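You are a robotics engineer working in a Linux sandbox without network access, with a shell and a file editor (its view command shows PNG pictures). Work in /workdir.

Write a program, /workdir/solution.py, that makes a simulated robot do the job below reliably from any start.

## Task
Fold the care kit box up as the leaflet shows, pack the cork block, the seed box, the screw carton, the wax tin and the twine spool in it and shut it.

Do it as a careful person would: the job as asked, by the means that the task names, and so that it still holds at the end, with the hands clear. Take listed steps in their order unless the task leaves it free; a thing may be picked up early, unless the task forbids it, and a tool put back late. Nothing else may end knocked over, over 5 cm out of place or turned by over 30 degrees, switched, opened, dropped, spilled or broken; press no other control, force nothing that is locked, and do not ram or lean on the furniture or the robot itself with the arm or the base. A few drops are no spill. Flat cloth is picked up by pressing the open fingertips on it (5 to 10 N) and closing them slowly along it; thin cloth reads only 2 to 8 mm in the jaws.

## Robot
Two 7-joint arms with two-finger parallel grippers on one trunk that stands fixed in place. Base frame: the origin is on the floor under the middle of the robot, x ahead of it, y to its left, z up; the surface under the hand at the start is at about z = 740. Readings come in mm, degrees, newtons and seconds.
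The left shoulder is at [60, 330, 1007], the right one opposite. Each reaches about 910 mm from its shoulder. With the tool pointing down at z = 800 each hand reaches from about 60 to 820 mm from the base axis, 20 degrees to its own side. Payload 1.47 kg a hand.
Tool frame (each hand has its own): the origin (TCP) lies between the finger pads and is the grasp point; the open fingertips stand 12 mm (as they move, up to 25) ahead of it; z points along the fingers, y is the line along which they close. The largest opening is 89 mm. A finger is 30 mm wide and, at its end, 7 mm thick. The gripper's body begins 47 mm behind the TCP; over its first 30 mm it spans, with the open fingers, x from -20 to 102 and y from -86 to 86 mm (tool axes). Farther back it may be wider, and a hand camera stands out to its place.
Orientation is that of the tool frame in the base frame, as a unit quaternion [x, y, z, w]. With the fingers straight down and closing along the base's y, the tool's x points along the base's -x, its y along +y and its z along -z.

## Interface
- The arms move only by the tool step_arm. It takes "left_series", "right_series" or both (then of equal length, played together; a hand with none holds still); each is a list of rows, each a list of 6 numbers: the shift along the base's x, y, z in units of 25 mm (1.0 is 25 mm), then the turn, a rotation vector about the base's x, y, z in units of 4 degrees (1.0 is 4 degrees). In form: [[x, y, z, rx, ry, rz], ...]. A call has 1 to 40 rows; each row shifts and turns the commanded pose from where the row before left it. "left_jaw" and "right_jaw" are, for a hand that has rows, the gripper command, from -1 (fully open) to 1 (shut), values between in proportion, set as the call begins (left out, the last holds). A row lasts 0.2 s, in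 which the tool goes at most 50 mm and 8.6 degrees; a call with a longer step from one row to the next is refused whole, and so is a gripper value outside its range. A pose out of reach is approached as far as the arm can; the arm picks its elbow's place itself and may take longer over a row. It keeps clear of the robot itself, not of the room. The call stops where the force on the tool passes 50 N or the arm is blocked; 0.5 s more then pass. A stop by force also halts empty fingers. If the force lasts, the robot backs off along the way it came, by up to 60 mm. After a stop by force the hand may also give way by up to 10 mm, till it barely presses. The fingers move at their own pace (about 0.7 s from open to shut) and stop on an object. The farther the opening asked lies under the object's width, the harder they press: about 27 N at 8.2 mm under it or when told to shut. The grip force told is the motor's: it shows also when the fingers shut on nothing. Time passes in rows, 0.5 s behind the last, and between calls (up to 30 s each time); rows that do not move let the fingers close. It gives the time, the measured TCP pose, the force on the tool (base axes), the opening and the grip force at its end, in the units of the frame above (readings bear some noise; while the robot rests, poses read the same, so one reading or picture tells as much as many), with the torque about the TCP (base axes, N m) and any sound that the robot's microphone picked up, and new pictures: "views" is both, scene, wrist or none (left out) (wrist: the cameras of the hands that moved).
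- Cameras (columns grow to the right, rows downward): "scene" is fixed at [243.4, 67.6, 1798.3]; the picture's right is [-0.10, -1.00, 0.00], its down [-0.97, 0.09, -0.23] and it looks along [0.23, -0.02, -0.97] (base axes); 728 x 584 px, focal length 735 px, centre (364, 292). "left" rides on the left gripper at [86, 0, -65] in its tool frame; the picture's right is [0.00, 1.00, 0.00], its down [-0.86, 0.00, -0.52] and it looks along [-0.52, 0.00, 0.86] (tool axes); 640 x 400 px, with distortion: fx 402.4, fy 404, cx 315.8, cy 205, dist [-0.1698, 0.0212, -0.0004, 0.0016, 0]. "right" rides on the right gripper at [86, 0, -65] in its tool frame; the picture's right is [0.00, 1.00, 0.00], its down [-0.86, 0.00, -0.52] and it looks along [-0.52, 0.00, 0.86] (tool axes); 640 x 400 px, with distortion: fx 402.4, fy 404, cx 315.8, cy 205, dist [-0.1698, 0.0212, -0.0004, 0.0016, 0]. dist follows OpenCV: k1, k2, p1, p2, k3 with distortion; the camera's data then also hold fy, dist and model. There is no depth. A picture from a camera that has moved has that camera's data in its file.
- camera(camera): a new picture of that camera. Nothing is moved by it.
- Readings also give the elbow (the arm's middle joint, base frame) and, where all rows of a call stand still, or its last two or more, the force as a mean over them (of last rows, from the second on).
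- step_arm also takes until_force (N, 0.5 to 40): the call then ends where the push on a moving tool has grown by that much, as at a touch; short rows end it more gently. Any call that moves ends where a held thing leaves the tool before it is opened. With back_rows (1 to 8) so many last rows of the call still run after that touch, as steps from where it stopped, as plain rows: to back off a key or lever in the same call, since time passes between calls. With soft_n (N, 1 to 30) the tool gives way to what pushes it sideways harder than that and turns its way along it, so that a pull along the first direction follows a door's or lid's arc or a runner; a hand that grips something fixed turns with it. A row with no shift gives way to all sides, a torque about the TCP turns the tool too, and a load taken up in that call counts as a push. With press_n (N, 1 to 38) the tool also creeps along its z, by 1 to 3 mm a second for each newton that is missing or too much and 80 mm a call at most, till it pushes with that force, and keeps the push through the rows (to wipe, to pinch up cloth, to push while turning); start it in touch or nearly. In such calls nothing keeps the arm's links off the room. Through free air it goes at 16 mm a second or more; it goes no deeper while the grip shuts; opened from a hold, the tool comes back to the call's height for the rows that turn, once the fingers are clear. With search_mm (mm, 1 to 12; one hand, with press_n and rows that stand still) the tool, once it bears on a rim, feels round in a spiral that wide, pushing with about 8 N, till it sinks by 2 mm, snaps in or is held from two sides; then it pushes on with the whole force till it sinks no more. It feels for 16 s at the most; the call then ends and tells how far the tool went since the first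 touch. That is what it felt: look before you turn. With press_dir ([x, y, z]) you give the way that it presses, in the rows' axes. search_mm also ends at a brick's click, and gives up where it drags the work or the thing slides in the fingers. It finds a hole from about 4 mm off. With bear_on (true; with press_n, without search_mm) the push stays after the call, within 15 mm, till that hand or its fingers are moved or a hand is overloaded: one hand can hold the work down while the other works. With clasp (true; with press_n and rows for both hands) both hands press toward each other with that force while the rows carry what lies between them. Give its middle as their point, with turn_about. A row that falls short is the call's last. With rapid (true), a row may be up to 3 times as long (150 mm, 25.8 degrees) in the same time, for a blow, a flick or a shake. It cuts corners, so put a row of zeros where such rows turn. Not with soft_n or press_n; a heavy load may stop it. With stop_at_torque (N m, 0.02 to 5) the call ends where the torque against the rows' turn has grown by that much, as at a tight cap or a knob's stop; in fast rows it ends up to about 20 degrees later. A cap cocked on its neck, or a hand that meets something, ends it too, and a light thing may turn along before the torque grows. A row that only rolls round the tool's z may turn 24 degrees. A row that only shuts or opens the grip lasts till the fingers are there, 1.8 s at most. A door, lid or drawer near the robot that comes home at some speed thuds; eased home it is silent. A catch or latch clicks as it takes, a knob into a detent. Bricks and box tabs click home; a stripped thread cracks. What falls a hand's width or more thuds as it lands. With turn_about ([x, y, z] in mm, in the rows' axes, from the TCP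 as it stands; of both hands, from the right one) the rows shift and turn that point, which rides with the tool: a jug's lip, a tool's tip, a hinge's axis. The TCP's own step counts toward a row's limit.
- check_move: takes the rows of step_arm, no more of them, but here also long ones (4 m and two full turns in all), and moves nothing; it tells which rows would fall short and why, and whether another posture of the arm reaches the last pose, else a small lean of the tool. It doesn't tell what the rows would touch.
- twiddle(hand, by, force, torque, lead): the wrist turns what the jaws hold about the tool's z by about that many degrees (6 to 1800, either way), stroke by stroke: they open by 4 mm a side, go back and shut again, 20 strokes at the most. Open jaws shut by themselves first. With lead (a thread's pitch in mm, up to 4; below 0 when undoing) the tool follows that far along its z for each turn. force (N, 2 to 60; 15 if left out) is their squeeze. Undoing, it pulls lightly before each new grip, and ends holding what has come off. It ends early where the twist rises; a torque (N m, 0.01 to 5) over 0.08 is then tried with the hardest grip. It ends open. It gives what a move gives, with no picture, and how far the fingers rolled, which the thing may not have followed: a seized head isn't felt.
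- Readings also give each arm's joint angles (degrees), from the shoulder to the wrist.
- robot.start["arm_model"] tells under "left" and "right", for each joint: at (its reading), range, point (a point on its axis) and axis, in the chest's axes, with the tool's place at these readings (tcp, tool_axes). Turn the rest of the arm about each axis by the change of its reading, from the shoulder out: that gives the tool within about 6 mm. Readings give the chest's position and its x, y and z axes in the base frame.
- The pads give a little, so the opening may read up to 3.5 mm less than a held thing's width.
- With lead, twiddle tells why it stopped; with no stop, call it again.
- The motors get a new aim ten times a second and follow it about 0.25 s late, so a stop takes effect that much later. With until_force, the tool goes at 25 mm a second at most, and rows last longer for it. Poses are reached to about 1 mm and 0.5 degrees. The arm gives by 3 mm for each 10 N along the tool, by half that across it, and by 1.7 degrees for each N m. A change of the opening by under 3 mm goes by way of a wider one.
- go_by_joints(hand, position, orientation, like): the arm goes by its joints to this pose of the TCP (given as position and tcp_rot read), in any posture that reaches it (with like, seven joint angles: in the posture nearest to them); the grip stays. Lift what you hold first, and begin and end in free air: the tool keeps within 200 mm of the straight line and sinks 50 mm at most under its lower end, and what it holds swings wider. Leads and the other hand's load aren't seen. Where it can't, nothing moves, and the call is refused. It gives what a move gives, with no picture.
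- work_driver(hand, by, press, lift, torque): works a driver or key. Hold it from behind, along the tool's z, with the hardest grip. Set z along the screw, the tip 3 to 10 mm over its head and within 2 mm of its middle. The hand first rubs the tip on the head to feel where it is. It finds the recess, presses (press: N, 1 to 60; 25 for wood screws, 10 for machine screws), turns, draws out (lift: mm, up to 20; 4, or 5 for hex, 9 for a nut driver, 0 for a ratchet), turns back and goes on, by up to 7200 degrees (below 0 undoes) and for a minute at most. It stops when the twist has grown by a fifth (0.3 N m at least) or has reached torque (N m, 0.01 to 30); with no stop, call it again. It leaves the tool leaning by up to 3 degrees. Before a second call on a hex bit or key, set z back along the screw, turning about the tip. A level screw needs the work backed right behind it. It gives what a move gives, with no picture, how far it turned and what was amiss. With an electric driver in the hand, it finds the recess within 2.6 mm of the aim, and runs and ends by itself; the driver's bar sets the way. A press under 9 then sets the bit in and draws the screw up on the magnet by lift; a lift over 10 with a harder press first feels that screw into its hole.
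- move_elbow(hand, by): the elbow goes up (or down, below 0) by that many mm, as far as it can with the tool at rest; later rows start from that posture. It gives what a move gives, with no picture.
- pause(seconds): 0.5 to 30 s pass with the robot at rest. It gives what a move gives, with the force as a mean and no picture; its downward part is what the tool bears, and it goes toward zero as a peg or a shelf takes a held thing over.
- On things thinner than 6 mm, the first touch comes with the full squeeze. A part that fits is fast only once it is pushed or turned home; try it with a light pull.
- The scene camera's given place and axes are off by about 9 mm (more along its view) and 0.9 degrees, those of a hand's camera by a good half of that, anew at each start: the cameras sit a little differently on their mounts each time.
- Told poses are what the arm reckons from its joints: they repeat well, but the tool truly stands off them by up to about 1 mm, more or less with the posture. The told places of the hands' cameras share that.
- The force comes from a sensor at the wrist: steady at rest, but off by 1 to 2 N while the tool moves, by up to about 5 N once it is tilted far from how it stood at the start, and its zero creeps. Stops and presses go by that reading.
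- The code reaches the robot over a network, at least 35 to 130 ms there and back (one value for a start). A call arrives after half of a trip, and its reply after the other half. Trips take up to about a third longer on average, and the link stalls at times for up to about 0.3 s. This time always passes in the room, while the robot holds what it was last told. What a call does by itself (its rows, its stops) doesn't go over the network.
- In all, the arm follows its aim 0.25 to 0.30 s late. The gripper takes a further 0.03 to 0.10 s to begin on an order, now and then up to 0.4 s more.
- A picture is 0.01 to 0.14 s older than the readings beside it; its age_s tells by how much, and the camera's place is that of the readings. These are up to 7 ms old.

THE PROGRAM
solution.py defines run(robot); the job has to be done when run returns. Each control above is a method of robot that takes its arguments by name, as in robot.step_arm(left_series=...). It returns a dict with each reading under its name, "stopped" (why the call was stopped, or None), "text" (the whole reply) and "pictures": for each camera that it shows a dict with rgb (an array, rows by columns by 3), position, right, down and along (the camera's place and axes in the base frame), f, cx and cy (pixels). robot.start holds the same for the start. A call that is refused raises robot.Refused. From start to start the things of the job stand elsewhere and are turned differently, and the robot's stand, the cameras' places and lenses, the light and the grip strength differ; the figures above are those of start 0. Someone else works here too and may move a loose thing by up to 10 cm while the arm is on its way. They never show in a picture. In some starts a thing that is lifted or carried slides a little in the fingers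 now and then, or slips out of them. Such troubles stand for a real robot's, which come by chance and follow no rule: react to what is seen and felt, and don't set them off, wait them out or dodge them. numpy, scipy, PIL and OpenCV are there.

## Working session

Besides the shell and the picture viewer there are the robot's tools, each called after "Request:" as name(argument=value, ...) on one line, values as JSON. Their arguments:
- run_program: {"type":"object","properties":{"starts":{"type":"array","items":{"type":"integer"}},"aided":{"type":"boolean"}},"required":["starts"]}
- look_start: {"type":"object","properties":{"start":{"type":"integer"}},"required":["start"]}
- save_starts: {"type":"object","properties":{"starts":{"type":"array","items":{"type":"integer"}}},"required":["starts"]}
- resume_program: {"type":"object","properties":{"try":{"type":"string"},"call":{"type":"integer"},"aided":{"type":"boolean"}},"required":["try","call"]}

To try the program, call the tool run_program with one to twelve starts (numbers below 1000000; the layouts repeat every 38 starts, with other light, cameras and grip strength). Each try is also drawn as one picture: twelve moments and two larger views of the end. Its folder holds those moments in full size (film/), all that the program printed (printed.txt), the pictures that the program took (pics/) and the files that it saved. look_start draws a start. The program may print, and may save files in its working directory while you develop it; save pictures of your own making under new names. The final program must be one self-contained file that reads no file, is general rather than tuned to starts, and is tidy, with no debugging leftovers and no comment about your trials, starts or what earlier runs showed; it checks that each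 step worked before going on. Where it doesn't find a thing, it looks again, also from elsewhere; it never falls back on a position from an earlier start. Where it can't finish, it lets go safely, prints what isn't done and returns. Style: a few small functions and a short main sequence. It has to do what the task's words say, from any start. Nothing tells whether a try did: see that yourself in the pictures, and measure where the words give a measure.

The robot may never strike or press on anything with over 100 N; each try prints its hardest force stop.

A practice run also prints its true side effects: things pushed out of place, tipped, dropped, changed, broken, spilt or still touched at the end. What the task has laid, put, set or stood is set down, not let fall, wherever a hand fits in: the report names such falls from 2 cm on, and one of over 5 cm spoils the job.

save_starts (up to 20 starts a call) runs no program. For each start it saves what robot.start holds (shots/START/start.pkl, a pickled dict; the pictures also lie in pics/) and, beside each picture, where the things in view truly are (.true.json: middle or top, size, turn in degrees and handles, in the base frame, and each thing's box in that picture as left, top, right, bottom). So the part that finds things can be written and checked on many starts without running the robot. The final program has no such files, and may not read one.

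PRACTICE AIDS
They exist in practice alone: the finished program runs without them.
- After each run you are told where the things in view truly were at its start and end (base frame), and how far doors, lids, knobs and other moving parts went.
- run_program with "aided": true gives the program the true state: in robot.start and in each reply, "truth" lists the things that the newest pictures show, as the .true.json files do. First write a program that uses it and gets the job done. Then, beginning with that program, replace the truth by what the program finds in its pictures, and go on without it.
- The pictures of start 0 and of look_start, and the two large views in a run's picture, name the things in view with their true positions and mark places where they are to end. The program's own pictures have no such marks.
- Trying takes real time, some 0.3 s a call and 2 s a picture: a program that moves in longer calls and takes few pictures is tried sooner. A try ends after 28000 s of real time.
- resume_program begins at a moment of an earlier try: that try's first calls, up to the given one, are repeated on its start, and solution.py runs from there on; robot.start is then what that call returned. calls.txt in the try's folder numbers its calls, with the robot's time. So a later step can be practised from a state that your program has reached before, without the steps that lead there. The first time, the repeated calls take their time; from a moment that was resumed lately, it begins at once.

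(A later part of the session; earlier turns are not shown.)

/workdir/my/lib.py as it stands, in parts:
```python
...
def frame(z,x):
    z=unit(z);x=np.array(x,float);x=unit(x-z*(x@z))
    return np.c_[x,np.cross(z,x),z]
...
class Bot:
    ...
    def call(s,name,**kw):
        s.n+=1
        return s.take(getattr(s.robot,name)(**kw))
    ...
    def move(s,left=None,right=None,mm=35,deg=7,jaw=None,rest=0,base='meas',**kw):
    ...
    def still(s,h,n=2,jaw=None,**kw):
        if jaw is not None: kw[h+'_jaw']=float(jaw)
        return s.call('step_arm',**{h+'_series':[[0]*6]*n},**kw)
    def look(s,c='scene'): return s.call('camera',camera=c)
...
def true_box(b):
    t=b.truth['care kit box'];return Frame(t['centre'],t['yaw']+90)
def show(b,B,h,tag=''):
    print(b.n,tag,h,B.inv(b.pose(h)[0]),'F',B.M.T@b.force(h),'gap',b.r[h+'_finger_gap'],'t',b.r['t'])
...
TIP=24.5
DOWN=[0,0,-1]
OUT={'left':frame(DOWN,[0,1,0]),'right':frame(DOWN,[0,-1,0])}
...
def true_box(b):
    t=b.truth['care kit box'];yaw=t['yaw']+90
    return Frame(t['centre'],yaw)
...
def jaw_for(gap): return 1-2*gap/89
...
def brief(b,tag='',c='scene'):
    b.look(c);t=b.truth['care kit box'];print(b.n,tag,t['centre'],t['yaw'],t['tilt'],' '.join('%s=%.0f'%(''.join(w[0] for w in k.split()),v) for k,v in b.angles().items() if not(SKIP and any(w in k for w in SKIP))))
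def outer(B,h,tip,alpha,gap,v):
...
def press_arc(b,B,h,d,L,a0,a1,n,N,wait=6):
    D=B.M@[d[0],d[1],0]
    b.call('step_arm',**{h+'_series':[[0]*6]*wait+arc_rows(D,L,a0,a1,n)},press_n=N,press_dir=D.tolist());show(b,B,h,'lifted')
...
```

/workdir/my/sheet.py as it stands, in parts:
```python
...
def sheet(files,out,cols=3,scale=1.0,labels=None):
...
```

Request:
resume_program(try="runs/027_start4", call=177, aided=true)

```text
start 4: the program ran to its end; ended at 335 s after 23 calls; force stops 0; side effects: kit front is still touched; kit inner is still touched; kit flap is still touched; picture: runs/029_start4/film.png
truly, at the start (base frame, mm): care kit box middle [501.0, -241.0, 741.0], turned -85.0 degrees; cork block middle [542.0, 221.0, 763.0], turned -90.0 degrees; care kit box inside top [503.0, -241.0, 743.0], turned -85.0 degrees; seed box middle [634.0, 265.0, 762.0], turned -89.0 degrees; screw carton middle [628.0, 170.0, 765.0], turned -98.0 degrees; wax tin middle [454.0, 273.0, 763.0], turned -93.0 degrees; twine spool middle [450.0, 178.0, 767.0], turned -93.0 degrees; goods board middle [540.0, 222.0, 746.0], turned -93.0 degrees; care kit box left front ear middle [392.0, -128.0, 741.0], turned to -0.0 degrees (shut 90.0, open 0.0); care kit box front wall middle [406.0, -250.0, 741.0], turned to -0.0 degrees (shut 90.0, open 0.0); care kit box left side middle [490.0, -118.0, 741.0], turned to 0.0 degrees (shut 90.0, open 0.0); care kit box wall top middle [381.0, -252.0, 741.0], turned to -0.0 degrees (shut 90.0, open 0.0); care kit box inner wall middle [357.0, -254.0, 741.0], turned to -0.0 degrees (shut 90.0, open 0.0); care kit box left back ear middle [584.0, -109.0, 741.0], turned to 0.0 degrees (shut 90.0, open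 0.0); care kit box back wall middle [597.0, -232.0, 741.0], turned to -0.0 degrees (shut 90.0, open 0.0); care kit box right front ear middle [415.0, -372.0, 741.0], turned to -0.0 degrees (shut 90.0, open 0.0)
truly, at the end (base frame, mm): care kit box middle [407.0, -172.0, 742.0], turned -92.0 degrees; cork block middle [542.0, 221.0, 763.0], turned -90.0 degrees; care kit box inside top [408.0, -172.0, 743.0], turned -92.0 degrees; seed box middle [634.0, 265.0, 762.0], turned -89.0 degrees; screw carton middle [628.0, 170.0, 765.0], turned -98.0 degrees; wax tin middle [454.0, 273.0, 763.0], turned -93.0 degrees; twine spool middle [450.0, 178.0, 767.0], turned -93.0 degrees; care kit box lid flap middle [653.0, -182.0, 789.0], turned to 97.3 degrees (shut 90.0, open 0.0); care kit box wall top middle [336.0, -169.0, 785.0], turned to 82.6 degrees (shut 90.0, open 0.0); care kit box inner wall middle [339.0, -169.0, 764.0], turned to 98.0 degrees (shut 90.0, open 0.0); care kit box front wall middle [332.0, -169.0, 763.0], turned to 89.9 degrees (shut 90.0, open 0.0); care kit box left side middle [411.0, -70.0, 763.0], turned to 88.7 degrees (shut 90.0, open 0.0); care kit box lid middle [591.0, -179.0, 759.0], turned to 5.4 degrees (shut 90.0, open 0.0); care kit box right lid wing middle [587.0, -279.0, 775.0], turned to 79.4 degrees (shut 90.0, open 0.0); care kit box left back ear middle [483.0, -97.0, 763.0], turned to 83.1 degrees (shut 90.0, open 0.0); care kit box left lid wing middle [595.0, -79.0, 775.0], turned to 79.8 degrees (shut 90.0, open 0.0)
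truly, parts that move: care kit box left front ear turns from 90 (shut) to 0 (open) degrees: -0 at the start, -0 to -0 on the way, -0 at the end; care kit box front wall turns from 90 (shut) to 0 (open) degrees: -0 at the start, -0 to 89.9 on the way, 89.9 at the end; care kit box left side turns from 90 (shut) to 0 (open) degrees: 0 at the start, 0 to 88.7 on the way, 88.7 at the end; care kit box wall top turns from 90 (shut) to 0 (open) degrees: -0 at the start, -0 to 82.6 on the way, 82.6 at the end; care kit box inner wall turns from 90 (shut) to 0 (open) degrees: -0 at the start, -0 to 98 on the way, 98 at the end; care kit box left back ear turns from 90 (shut) to 0 (open) degrees: 0 at the start, 0 to 83.2 on the way, 83.1 at the end; care kit box back wall turns from 90 (shut) to 0 (open) degrees: -0 at the start, -0.2 to 2.9 on the way, 2.9 at the end; care kit box right front ear turns from 90 (shut) to 0 (open) degrees: -0 at the start, -0 to -0 on the way, -0 at the end
1  [407.0, -172.0, 742.0] -92.0 0 llw=80 lf=97 lbe=83 rlw=79 rbe=83
3  left [-68.5  64.5  44.9] F [ 0.1 -0.3  0.1] gap 9.6 t 307.6
5 3 right [297.8 -19.1  94.7] F [0.3 0.1 0.3] gap 0.0 t 311.1
7 5 right [294.6 -20.1  94.8] F [0.4 0.1 0.2] gap 0.0 t 313.7
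9 8 right [287.5 -20.9  94.3] F [0.3 0.1 0.3] gap 0.0 t 316.3
11 12 right [276.5 -19.3  93.5] F [0.4 0.2 0.3] gap 0.0 t 319.0
13 5 right [289.2 -20.8 145. ] F [0.3 0.1 0.1] gap 0.0 t 322.4
15 10 right [268.1 -19.4 144.5] F [ 0.4  0.  -0.1] gap 0.0 t 326.0
t: 326.0
left_position: [340.8, -105.1, 784.9]
left_tcp_rot: [0.72, 0.694, 0.0, 0.0]
left_contact_force: [0.5, -0.3, -0.1]
left_wrist_torque: [-0.06, -0.02, 0.01]
left_finger_gap: 9.6
left_grip_force: 26.8
left_joint angles: [49.2, 24.5, 8.3, 117.3, -5.6, 38.5, 149.0]
left_elbow: [165.1, 196.9, 1252
16  right [277.3 -21.1  24.5] F [ 0.4 -0.1  0.5] gap 0.0 t 328.2
17  right [270.9 -21.4  25.4] F [ 1.5 -0.1  0.3] gap 0.0 t 329.7
18  right [269.6 -22.   25.8] F [ 4.1 -0.7  0.3] gap 0.0 t 331.1
19  right [269.5 -22.   25.8] F [ 4.5 -0.8  0.4] gap 0.0 t 332.5
20  right [268.8 -21.5  41.1] F [ 4.3 -0.6  0.5] gap 0.0 t 333.7
21  [406.0, -172.0, 741.0] -92.0 0 llw=80 lf=97 lbe=83 l=3 bw=3 rlw=79 rbe=83
22  right [267.2 -21.3  54.9] F [ 3.  -0.8  0.1] gap 0.0 t 335.0
23  [406.0, -172.0, 742.0] -92.0 0 llw=80 lf=97 lbe=83 l=5 bw=3 rlw=79 rbe=83
```

```bash
cd /workdir
cat > my/e1.py <<'EOF'
SKIP=('side','front','top','inner')
def run(robot):
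    b=Bot(robot);brief(b);B=true_box(b);R=OUT['right'];L=OUT['left'];F=frame(DOWN,[1,0,0])
    P=lambda u,w:B([u+15,-20,w+TIP],F)
    press_arc(b,B,'right',(-1,0),178,10,38,16,5,wait=1);brief(b)
    for u,w in ((185,105),(150,125),(110,140),(70,142),(30,135)):
        b.move(right=P(u,w),mm=12);show(b,B,'right');brief(b)
    b.call('pause',seconds=4)
    b.move(right=[P(110,152),P(200,130)],mm=25);brief(b)
    b.still('left',4,jaw=jaw_for(35));b.move(left=[B([-69,65,110],L),B([-69,220,130],L)]);brief(b)
EOF
cat my/lib.py my/e1.py > solution.py; tail -1 runs/029_start4/calls.txt
```

```text
200 335.1 s camera
```

Request:
resume_program(try="runs/029_start4", call=200, aided=true)

```text
start 4: the program ran to its end; ended at 359 s after 19 calls; force stops 0; side effects: none; picture: runs/030_start4/film.png
truly, at the start (base frame, mm): care kit box middle [501.0, -241.0, 741.0], turned -85.0 degrees; cork block middle [542.0, 221.0, 763.0], turned -90.0 degrees; care kit box inside top [503.0, -241.0, 743.0], turned -85.0 degrees; seed box middle [634.0, 265.0, 762.0], turned -89.0 degrees; screw carton middle [628.0, 170.0, 765.0], turned -98.0 degrees; wax tin middle [454.0, 273.0, 763.0], turned -93.0 degrees; twine spool middle [450.0, 178.0, 767.0], turned -93.0 degrees; goods board middle [540.0, 222.0, 746.0], turned -93.0 degrees; care kit box left front ear middle [392.0, -128.0, 741.0], turned to -0.0 degrees (shut 90.0, open 0.0); care kit box front wall middle [406.0, -250.0, 741.0], turned to -0.0 degrees (shut 90.0, open 0.0); care kit box left side middle [490.0, -118.0, 741.0], turned to 0.0 degrees (shut 90.0, open 0.0); care kit box wall top middle [381.0, -252.0, 741.0], turned to -0.0 degrees (shut 90.0, open 0.0); care kit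 box inner wall middle [357.0, -254.0, 741.0], turned to -0.0 degrees (shut 90.0, open 0.0); care kit box left back ear middle [584.0, -109.0, 741.0], turned to 0.0 degrees (shut 90.0, open 0.0); care kit box back wall middle [597.0, -232.0, 741.0], turned to -0.0 degrees (shut 90.0, open 0.0); care kit box right front ear middle [415.0, -372.0, 741.0], turned to -0.0 degrees (shut 90.0, open 0.0)
truly, at the end (base frame, mm): care kit box middle [409.0, -172.0, 741.0], turned -92.0 degrees; cork block middle [542.0, 221.0, 763.0], turned -90.0 degrees; care kit box inside top [410.0, -172.0, 743.0], turned -92.0 degrees; seed box middle [634.0, 265.0, 762.0], turned -89.0 degrees; screw carton middle [628.0, 170.0, 765.0], turned -98.0 degrees; wax tin middle [454.0, 273.0, 763.0], turned -93.0 degrees; twine spool middle [450.0, 178.0, 767.0], turned -93.0 degrees; care kit box lid flap middle [660.0, -181.0, 770.0], turned to 97.0 degrees (shut 90.0, open 0.0); care kit box lid middle [595.0, -179.0, 749.0], turned to -0.4 degrees (shut 90.0, open 0.0); care kit box right lid wing middle [593.0, -279.0, 765.0], turned to 79.4 degrees (shut 90.0, open 0.0); care kit box left side middle [412.0, -70.0, 763.0], turned to 88.8 degrees (shut 90.0, open 0.0); care kit box left lid wing middle [600.0, -79.0, 765.0], turned to 79.8 degrees (shut 90.0, open 0.0); care kit box left front ear middle [341.0, -94.0, 764.0], turned to 89.5 degrees (shut 90.0, open 0.0); care kit box back wall middle [504.0, -175.0, 743.0], turned to 3.9 degrees (shut 90.0, open 0.0); care kit box right back ear middle [480.0, -252.0, 763.0], turned to 82.6 degrees (shut 90.0, open 0.0); care kit box left back ear middle [485.0, -97.0, 763.0], turned to 83.1 degrees (shut 90.0, open 0.0)
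truly, parts that move: care kit box left front ear turns from 90 (shut) to 0 (open) degrees: -0 at the start, -0 to 89.5 on the way, 89.5 at the end; care kit box front wall turns from 90 (shut) to 0 (open) degrees: -0 at the start, -0 to 90.6 on the way, 89.4 at the end; care kit box left side turns from 90 (shut) to 0 (open) degrees: 0 at the start, 0 to 88.8 on the way, 88.8 at the end; care kit box wall top turns from 90 (shut) to 0 (open) degrees: -0 at the start, -0 to 82.9 on the way, 82.9 at the end; care kit box inner wall turns from 90 (shut) to 0 (open) degrees: -0 at the start, -0 to 98 on the way, 96 at the end; care kit box left back ear turns from 90 (shut) to 0 (open) degrees: 0 at the start, 0 to 83.2 on the way, 83.1 at the end; care kit box back wall turns from 90 (shut) to 0 (open) degrees: -0 at the start, -0.2 to 5.6 on the way, 3.9 at the end; care kit box right front ear turns from 90 (shut) to 0 (open) degrees: -0 at the start, -0 to -0 on the way, -0 at the end
1  [407.0, -172.0, 742.0] -92.0 0 lf=97 l=5 rlw=79 lbe=83 llw=80
2 lifted right [238.8 -20.5 132.8] F [ 1.6 -0.2  0. ] gap 0.0 t 339.3
3  [408.0, -172.0, 743.0] -92.0 1 lf=97 l=13 rlw=79 lbe=83 llw=80
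4  right [199.6 -19.6 130.4] F [ 0.5 -0.1  0.4] gap 0.0 t 340.8
5  [409.0, -172.0, 742.0] -92.0 0 lf=97 rlw=79 lbe=83 llw=80
6  right [165.2 -20.4 149. ] F [0.2 0.  0.6] gap 0.0 t 342.4
7  [409.0, -172.0, 742.0] -92.0 0 lf=97 rlw=79 lbe=83 llw=80 bw=4
8  right [125.1 -20.  164.7] F [0.2 0.1 0.2] gap 0.0 t 344.0
9  [409.0, -172.0, 742.0] -92.0 0 lf=97 rlw=79 lbe=83 llw=80 bw=4 rbe=83
10  right [ 84.8 -19.6 166.2] F [0.3 0.1 0.4] gap 0.0 t 345.6
11  [409.0, -172.0, 742.0] -92.0 0 lf=97 rlw=79 lbe=83 llw=80 bw=4 rbe=83
12  right [ 44.7 -20.4 159.4] F [0.3 0.1 0.4] gap 0.0 t 347.1
13  [409.0, -172.0, 742.0] -92.0 0 lf=97 rlw=79 lbe=83 llw=80 bw=4 rbe=83
16  [409.0, -172.0, 742.0] -92.0 0 lf=97 rlw=79 lbe=83 llw=80 bw=4 rbe=83
19  [409.0, -172.0, 741.0] -92.0 0 lf=97 rlw=79 lbe=83 llw=80 bw=4 rbe=83
```

```bash
cd /workdir; cat >> my/lib.py <<'EOF'
def uw(a): a=np.radians(a);return np.array([np.cos(a),0,np.sin(a)])
def lidpt(bw,l,s,d=0): return np.array([74,0,1.35])+43.3*uw(bw)+s*uw(bw+l)+d*uw(bw+l+90)
EOF
cat > my/e1.py <<'EOF'
SKIP=('side','front','top','inner')
def run(robot):
    b=Bot(robot);brief(b);B=true_box(b);R=OUT['right'];L=OUT['left'];F=frame(DOWN,[1,0,0])
    b.move(left=[B([-69,70,110],L),B([-69,70,45],L)],jaw=jaw_for(35));b.still('left',4,jaw=1);show(b,B,'left')
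    def G(bw,l,f=92,d=36):
        return B(lidpt(bw,l,138.7)+d*uw(bw+l+f)+[0,-50,0],frame(-uw(bw+l+f),[0,-1,0]))
    b.move(right=[G(0,0,d=90),G(0,0)],jaw=jaw_for(35));b.still('right',4,jaw=1);show(b,B,'right')
    for bw,l in ((30,0),(60,-10),(86,-28)):
        b.move(right=[G(bw-20,l*.6),G(bw-10,l*.8),G(bw,l)],mm=14,deg=4);show(b,B,'right');brief(b)
    b.call('pause',seconds=4)
    b.move(right=[G(70,-20),G(50,-10)],mm=14,deg=4);b.still('right',4,jaw=jaw_for(35));b.move(right=G(50,-10,d=80));brief(b)
    P=lambda u,w:B([u+15,-20,w+TIP],F)
    b.move(right=[P(200,200),P(240,160),P(235,85)],jaw=1)
    for u,w in ((185,100),(150,125),(110,140),(70,142),(30,135)):
        b.move(right=P(u,w),mm=12);show(b,B,'right');brief(b)
    b.call('pause',seconds=4)
    b.move(right=[P(110,145),P(200,130)],mm=25);brief(b)
    b.still('left',4,jaw=jaw_for(35));b.move(left=[B([-69,70,110],L),B([-69,220,130],L)]);brief(b)
EOF
cat my/lib.py my/e1.py > solution.py
```

```text
(no output)
```

Request:
resume_program(try="runs/027_start4", call=177, aided=true)

```text
start 4: the program ran to its end; ended at 353 s after 33 calls; force stops 0; side effects: none; picture: runs/031_start4/film.png
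truly, at the start (base frame, mm): care kit box middle [501.0, -241.0, 741.0], turned -85.0 degrees; cork block middle [542.0, 221.0, 763.0], turned -90.0 degrees; care kit box inside top [503.0, -241.0, 743.0], turned -85.0 degrees; seed box middle [634.0, 265.0, 762.0], turned -89.0 degrees; screw carton middle [628.0, 170.0, 765.0], turned -98.0 degrees; wax tin middle [454.0, 273.0, 763.0], turned -93.0 degrees; twine spool middle [450.0, 178.0, 767.0], turned -93.0 degrees; goods board middle [540.0, 222.0, 746.0], turned -93.0 degrees; care kit box left front ear middle [392.0, -128.0, 741.0], turned to -0.0 degrees (shut 90.0, open 0.0); care kit box front wall middle [406.0, -250.0, 741.0], turned to -0.0 degrees (shut 90.0, open 0.0); care kit box left side middle [490.0, -118.0, 741.0], turned to 0.0 degrees (shut 90.0, open 0.0); care kit box wall top middle [381.0, -252.0, 741.0], turned to -0.0 degrees (shut 90.0, open 0.0); care kit box inner wall middle [357.0, -254.0, 741.0], turned to -0.0 degrees (shut 90.0, open 0.0); care kit box left back ear middle [584.0, -109.0, 741.0], turned to 0.0 degrees (shut 90.0, open 0.0); care kit box back wall middle [597.0, -232.0, 741.0], turned to -0.0 degrees (shut 90.0, open 0.0); care kit box right front ear middle [415.0, -372.0, 741.0], turned to -0.0 degrees (shut 90.0, open 0.0)
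truly, at the end (base frame, mm): care kit box middle [409.0, -172.0, 741.0], turned -92.0 degrees; cork block middle [542.0, 221.0, 763.0], turned -90.0 degrees; care kit box inside top [411.0, -172.0, 743.0], turned -92.0 degrees; seed box middle [634.0, 265.0, 762.0], turned -89.0 degrees; screw carton middle [628.0, 170.0, 765.0], turned -98.0 degrees; wax tin middle [454.0, 273.0, 763.0], turned -93.0 degrees; twine spool middle [450.0, 178.0, 767.0], turned -93.0 degrees; care kit box lid flap middle [644.0, -180.0, 822.0], turned to 97.5 degrees (shut 90.0, open 0.0); care kit box lid middle [588.0, -178.0, 782.0], turned to -0.8 degrees (shut 90.0, open 0.0); care kit box right lid wing middle [581.0, -278.0, 798.0], turned to 79.4 degrees (shut 90.0, open 0.0); care kit box left lid wing middle [588.0, -78.0, 798.0], turned to 79.8 degrees (shut 90.0, open 0.0); care kit box left side middle [413.0, -70.0, 763.0], turned to 88.7 degrees (shut 90.0, open 0.0); care kit box left front ear middle [341.0, -94.0, 764.0], turned to 89.5 degrees (shut 90.0, open 0.0); care kit box back wall middle [503.0, -175.0, 749.0], turned to 21.6 degrees (shut 90.0, open 0.0); care kit box right back ear middle [480.0, -252.0, 763.0], turned to 82.9 degrees (shut 90.0, open 0.0); care kit box left back ear middle [485.0, -96.0, 763.0], turned to 83.4 degrees (shut 90.0, open 0.0)
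truly, parts that move: care kit box left front ear turns from 90 (shut) to 0 (open) degrees: -0 at the start, -0 to 89.5 on the way, 89.5 at the end; care kit box front wall turns from 90 (shut) to 0 (open) degrees: -0 at the start, -0 to 90.2 on the way, 89.4 at the end; care kit box left side turns from 90 (shut) to 0 (open) degrees: 0 at the start, 0 to 88.8 on the way, 88.7 at the end; care kit box wall top turns from 90 (shut) to 0 (open) degrees: -0 at the start, -0 to 82.9 on the way, 82.9 at the end; care kit box inner wall turns from 90 (shut) to 0 (open) degrees: -0 at the start, -0 to 98 on the way, 96.1 at the end; care kit box left back ear turns from 90 (shut) to 0 (open) degrees: 0 at the start, 0 to 86.3 on the way, 83.4 at the end; care kit box back wall turns from 90 (shut) to 0 (open) degrees: -0 at the start, -0.2 to 21.6 on the way, 21.6 at the end; care kit box right front ear turns from 90 (shut) to 0 (open) degrees: -0 at the start, -0 to -0 on the way, -0 at the end
1  [407.0, -172.0, 742.0] -92.0 0 llw=80 lf=97 lbe=83 rlw=79 rbe=83
3  left [-68.2  69.7  45.1] F [ 0.1 -0.3  0. ] gap 9.6 t 307.6
5  right [254.5 -50.9  37.3] F [ 2.  -0.6  0.3] gap 2.9 t 314.0
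6  right [212.1 -49.9 122.5] F [ 2.9 -0.7  0.5] gap 2.9 t 316.5
7  [408.0, -171.0, 742.0] -92.0 1 llw=80 lf=89 lbe=83 l=14 bw=18 rlw=79 rbe=83
8  right [156.8 -49.4 167.3] F [ 2.6 -0.2  0.8] gap 2.9 t 318.7
9  [409.0, -171.0, 742.0] -92.0 1 llw=80 lf=86 lbe=84 l=14 bw=18 rlw=79 rbe=83
10  right [119.7 -49.8 181.6] F [ 3.  -0.4  3.6] gap 2.9 t 320.4
11  [409.0, -172.0, 741.0] -92.0 0 llw=80 lf=83 lbe=86 l=14 bw=18 rlw=79 rbe=83
16  [409.0, -172.0, 742.0] -92.0 0 llw=80 lf=89 lbe=84 l=-0 bw=18 rlw=79 rbe=83
18  right [199.3 -20.3 123.5] F [ 0.1 -0.1  0.6] gap 0.0 t 335.9
19  [409.0, -172.0, 742.0] -92.0 0 llw=80 lf=98 lbe=84 l=-1 bw=18 rlw=79 rbe=83
20  right [164.9 -19.7 150.4] F [0.1 0.  0.5] gap 0.0 t 337.4
21  [409.0, -172.0, 742.0] -92.0 0 llw=80 lf=98 lbe=84 l=-1 bw=18 rlw=79 rbe=83
22  right [125.1 -21.3 163.9] F [ 0.1 -0.9  0.5] gap 0.0 t 339.0
23  [409.0, -172.0, 742.0] -92.0 0 llw=80 lf=98 lbe=84 l=-1 bw=22 rlw=79 rbe=83
24  right [ 84.9 -18.9 166.6] F [ 0.4 -0.2  0.1] gap 0.0 t 340.5
25  [409.0, -172.0, 742.0] -92.0 0 llw=80 lf=98 lbe=84 l=-1 bw=22 rlw=79 rbe=83
26  right [ 45.2 -20.3 159.9] F [0.5 0.1 0.4] gap 0.0 t 342.0
27  [409.0, -172.0, 742.0] -92.0 0 llw=80 lf=98 lbe=84 l=-1 bw=22 rlw=79 rbe=83
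30  [409.0, -172.0, 742.0] -92.0 0 llw=80 lf=98 lbe=83 l=-1 bw=22 rlw=79 rbe=83
33  [409.0, -172.0, 741.0] -92.0 0 llw=80 lf=98 lbe=83 l=-1 bw=22 rlw=79 rbe=83
```

```bash
cd /workdir; ls runs/031_start4/pics/*.png | head -20; python3 - <<'EOF'
import cv2,glob,sys
sys.path.insert(0,'my');from sheet import sheet
fs=sorted(glob.glob('runs/031_start4/pics/*scene.png'))
sheet([cv2.imread(f)[100:440,360:700] for f in fs[1:9]],'my/a.png',4,1.1,[f[-13:] for f in fs[1:9]])
EOF
```

```text
runs/031_start4/pics/218_scene.png
runs/031_start4/pics/219_scene.png
runs/031_start4/pics/225_scene.png
runs/031_start4/pics/227_scene.png
runs/031_start4/pics/229_scene.png
runs/031_start4/pics/234_scene.png
runs/031_start4/pics/237_scene.png
runs/031_start4/pics/239_scene.png
runs/031_start4/pics/241_scene.png
runs/031_start4/pics/243_scene.png
runs/031_start4/pics/245_scene.png
runs/031_start4/pics/248_scene.png
runs/031_start4/pics/251_scene.png
```

View /workdir/my/a.png

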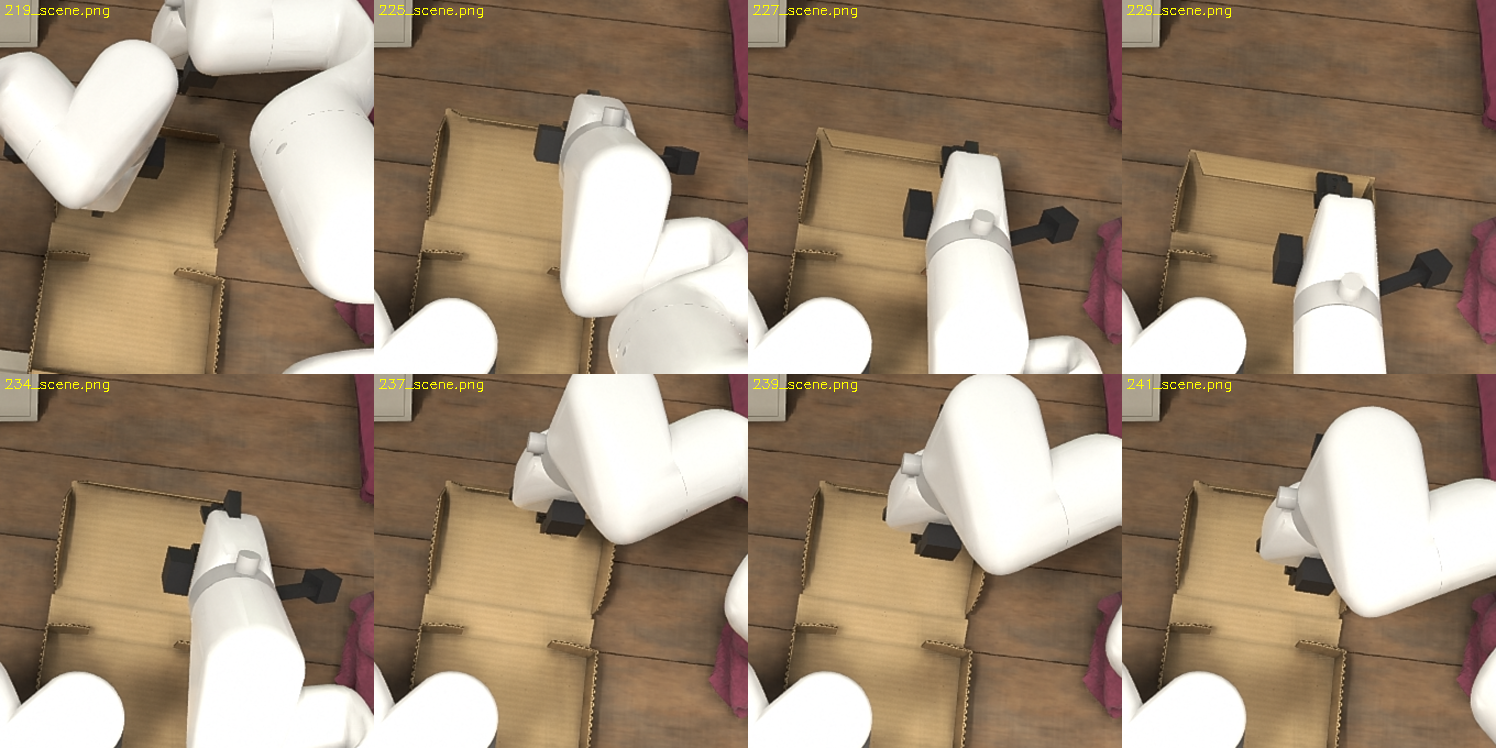

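```bash
cd /workdir; python3 - <<'EOF'
s=open('/workdir/my/lib.py').read()
s=s.replace("""    b.look(c);t=b.truth['care kit box'];print(b.n,tag,t['centre']""","""    for cc in c.split(): b.look(cc)
    t=b.truth['care kit box'];print(b.n,tag,t['centre']""")
s=s.replace("""' '.join('%s=%.0f'%(''.join(w[0] for w in k.split()),v) for""","""' '.join('%s=%.0f%s'%(''.join(w[0] for w in k.split()),v,'?'*(b.r['t']-b.truth[k]['t']>.6)) for""")
open('/workdir/my/lib.py','w').write(s)
EOF
cat > my/e1.py <<'EOF'
SKIP=('side','front','top','inner')
def run(robot):
    b=Bot(robot);brief(b);B=true_box(b);R=OUT['right'];L=OUT['left'];F=frame(DOWN,[1,0,0])
    b.move(left=[B([-69,70,110],L),B([-69,70,45],L)],jaw=jaw_for(35));b.still('left',4,jaw=1)
    P=lambda u,w:B([u+15,-40,w+TIP],F)
    b.move(right=[P(255,130),P(252,50)],jaw=1)
    A=lambda a,r=176,dw=-18:P(74+r*np.cos(np.radians(a)),r*np.sin(np.radians(a))+dw)
    b.move(right=[A(a) for a in (22,30,40,50)],mm=10);show(b,B,'right');brief(b)
    for u,w in ((150,125),(110,140),(70,142),(30,135)):
        b.move(right=P(u,w),mm=12);show(b,B,'right');brief(b,'','scene right')
    b.call('pause',seconds=4)
    b.move(right=[P(110,145),P(200,130)],mm=25);brief(b,'','scene right')
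    b.still('left',4,jaw=jaw_for(35));b.move(left=[B([-69,70,110],L),B([-69,220,130],L)])
    V=frame([.25,-.8,-.5],[0,0,1]);b.move(left=B([-20,230,80],V));brief(b,'','scene left')
    for u,w in ((110,135),(50,135),(10,115),(-20,90),(-35,70),(-45,58),(-50,47)):
        b.move(right=P(u,w),mm=12);show(b,B,'right');brief(b,'','scene left')
    b.call('pause',seconds=8);brief(b,'','scene left')
    b.move(right=[P(-50,120),P(150,120)],mm=12);brief(b,'','scene left')
EOF
cat my/lib.py my/e1.py > solution.py; tail -1 runs/031_start4/calls.txt
```

```text
210 353.0 s camera
```

Request:
resume_program(try="runs/031_start4", call=210, aided=true)

```text
start 4: the program crashed; ended at 353 s after 1 calls; force stops 0; side effects: none; picture: runs/032_start4/film.png
truly, at the start (base frame, mm): care kit box middle [501.0, -241.0, 741.0], turned -85.0 degrees; cork block middle [542.0, 221.0, 763.0], turned -90.0 degrees; care kit box inside top [503.0, -241.0, 743.0], turned -85.0 degrees; seed box middle [634.0, 265.0, 762.0], turned -89.0 degrees; screw carton middle [628.0, 170.0, 765.0], turned -98.0 degrees; wax tin middle [454.0, 273.0, 763.0], turned -93.0 degrees; twine spool middle [450.0, 178.0, 767.0], turned -93.0 degrees; goods board middle [540.0, 222.0, 746.0], turned -93.0 degrees; care kit box left front ear middle [392.0, -128.0, 741.0], turned to -0.0 degrees (shut 90.0, open 0.0); care kit box front wall middle [406.0, -250.0, 741.0], turned to -0.0 degrees (shut 90.0, open 0.0); care kit box left side middle [490.0, -118.0, 741.0], turned to 0.0 degrees (shut 90.0, open 0.0); care kit box wall top middle [381.0, -252.0, 741.0], turned to -0.0 degrees (shut 90.0, open 0.0); care kit box inner wall middle [357.0, -254.0, 741.0], turned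 to -0.0 degrees (shut 90.0, open 0.0); care kit box left back ear middle [584.0, -109.0, 741.0], turned to 0.0 degrees (shut 90.0, open 0.0); care kit box back wall middle [597.0, -232.0, 741.0], turned to -0.0 degrees (shut 90.0, open 0.0); care kit box right front ear middle [415.0, -372.0, 741.0], turned to -0.0 degrees (shut 90.0, open 0.0)
truly, at the end (base frame, mm): care kit box middle [409.0, -172.0, 741.0], turned -92.0 degrees; cork block middle [542.0, 221.0, 763.0], turned -90.0 degrees; care kit box inside top [411.0, -172.0, 743.0], turned -92.0 degrees; seed box middle [634.0, 265.0, 762.0], turned -89.0 degrees; screw carton middle [628.0, 170.0, 765.0], turned -98.0 degrees; wax tin middle [454.0, 273.0, 763.0], turned -93.0 degrees; twine spool middle [450.0, 178.0, 767.0], turned -93.0 degrees; care kit box lid flap middle [644.0, -180.0, 822.0], turned to 97.5 degrees (shut 90.0, open 0.0); care kit box lid middle [588.0, -178.0, 782.0], turned to -0.8 degrees (shut 90.0, open 0.0); care kit box right lid wing middle [581.0, -278.0, 798.0], turned to 79.4 degrees (shut 90.0, open 0.0); care kit box left lid wing middle [588.0, -78.0, 798.0], turned to 79.8 degrees (shut 90.0, open 0.0); care kit box left side middle [413.0, -70.0, 763.0], turned to 88.7 degrees (shut 90.0, open 0.0); care kit box left front ear middle [341.0, -94.0, 764.0], turned to 89.5 degrees (shut 90.0, open 0.0); care kit box back wall middle [503.0, -175.0, 749.0], turned to 21.6 degrees (shut 90.0, open 0.0); care kit box right back ear middle [480.0, -252.0, 763.0], turned to 82.9 degrees (shut 90.0, open 0.0); care kit box left back ear middle [485.0, -96.0, 763.0], turned to 83.4 degrees (shut 90.0, open 0.0)
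truly, parts that move: care kit box left front ear turns from 90 (shut) to 0 (open) degrees: -0 at the start, -0 to 89.5 on the way, 89.5 at the end; care kit box front wall turns from 90 (shut) to 0 (open) degrees: -0 at the start, -0 to 90.2 on the way, 89.4 at the end; care kit box left side turns from 90 (shut) to 0 (open) degrees: 0 at the start, 0 to 88.8 on the way, 88.7 at the end; care kit box wall top turns from 90 (shut) to 0 (open) degrees: -0 at the start, -0 to 82.9 on the way, 82.9 at the end; care kit box inner wall turns from 90 (shut) to 0 (open) degrees: -0 at the start, -0 to 98 on the way, 96.1 at the end; care kit box left back ear turns from 90 (shut) to 0 (open) degrees: 0 at the start, 0 to 86.3 on the way, 83.4 at the end; care kit box back wall turns from 90 (shut) to 0 (open) degrees: -0 at the start, -0.2 to 55.6 on the way, 21.6 at the end; care kit box right front ear turns from 90 (shut) to 0 (open) degrees: -0 at the start, -0 to -0 on the way, -0 at the end
Traceback (most recent call last):
  File "solution.py", line 212, in run
    b=Bot(robot);brief(b);B=true_box(b);R=OUT['right'];L=OUT['left'];F=frame(DOWN,[1,0,0])
                 ~~~~~^^^
  File "solution.py", line 166, in brief
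    t=b.truth['care kit box'];print(b.n,tag,t['centre'],t['yaw'],t['tilt'],' '.join('%s=%.0f%s'%(''.join(w[0] for w in k.split()),v,'?'*(b.r['t']-b.truth[k]['t']>.6)) for k,v in b.angles().items() if not(SKIP and any(w in k for w in SKIP))))
                                                                           ~~~~~~~~^^^^^^^^^^^^^^^^^^^^^^^^^^^^^^^^^^^^^^^^^^^^^^^^^^^^^^^^^^^^^^^^^^^^^^^^^^^^^^^^^^^^^^^^^^^^^^^^^^^^^^^^^^^^^^^^^^^^^^^^^^^^^^^^^^^^^^^^^^^^^^^^^^^^^^^^^^^^^
  File "solution.py", line 166, in <genexpr>
    t=b.truth['care kit box'];print(b.n,tag,t['centre'],t['yaw'],t['tilt'],' '.join('%s=%.0f%s'%(''.join(w[0] for w in k.split()),v,'?'*(b.r['t']-b.truth[k]['t']>.6)) for k,v in b.angles().items() if not(SKIP and any(w in k for w in SKIP))))
                                                                                                                                         ~~~~~~~~^~~~~~~~~~~~~~~~
TypeError: unsupported operand type(s) for -: 'float' and 'NoneType'
```

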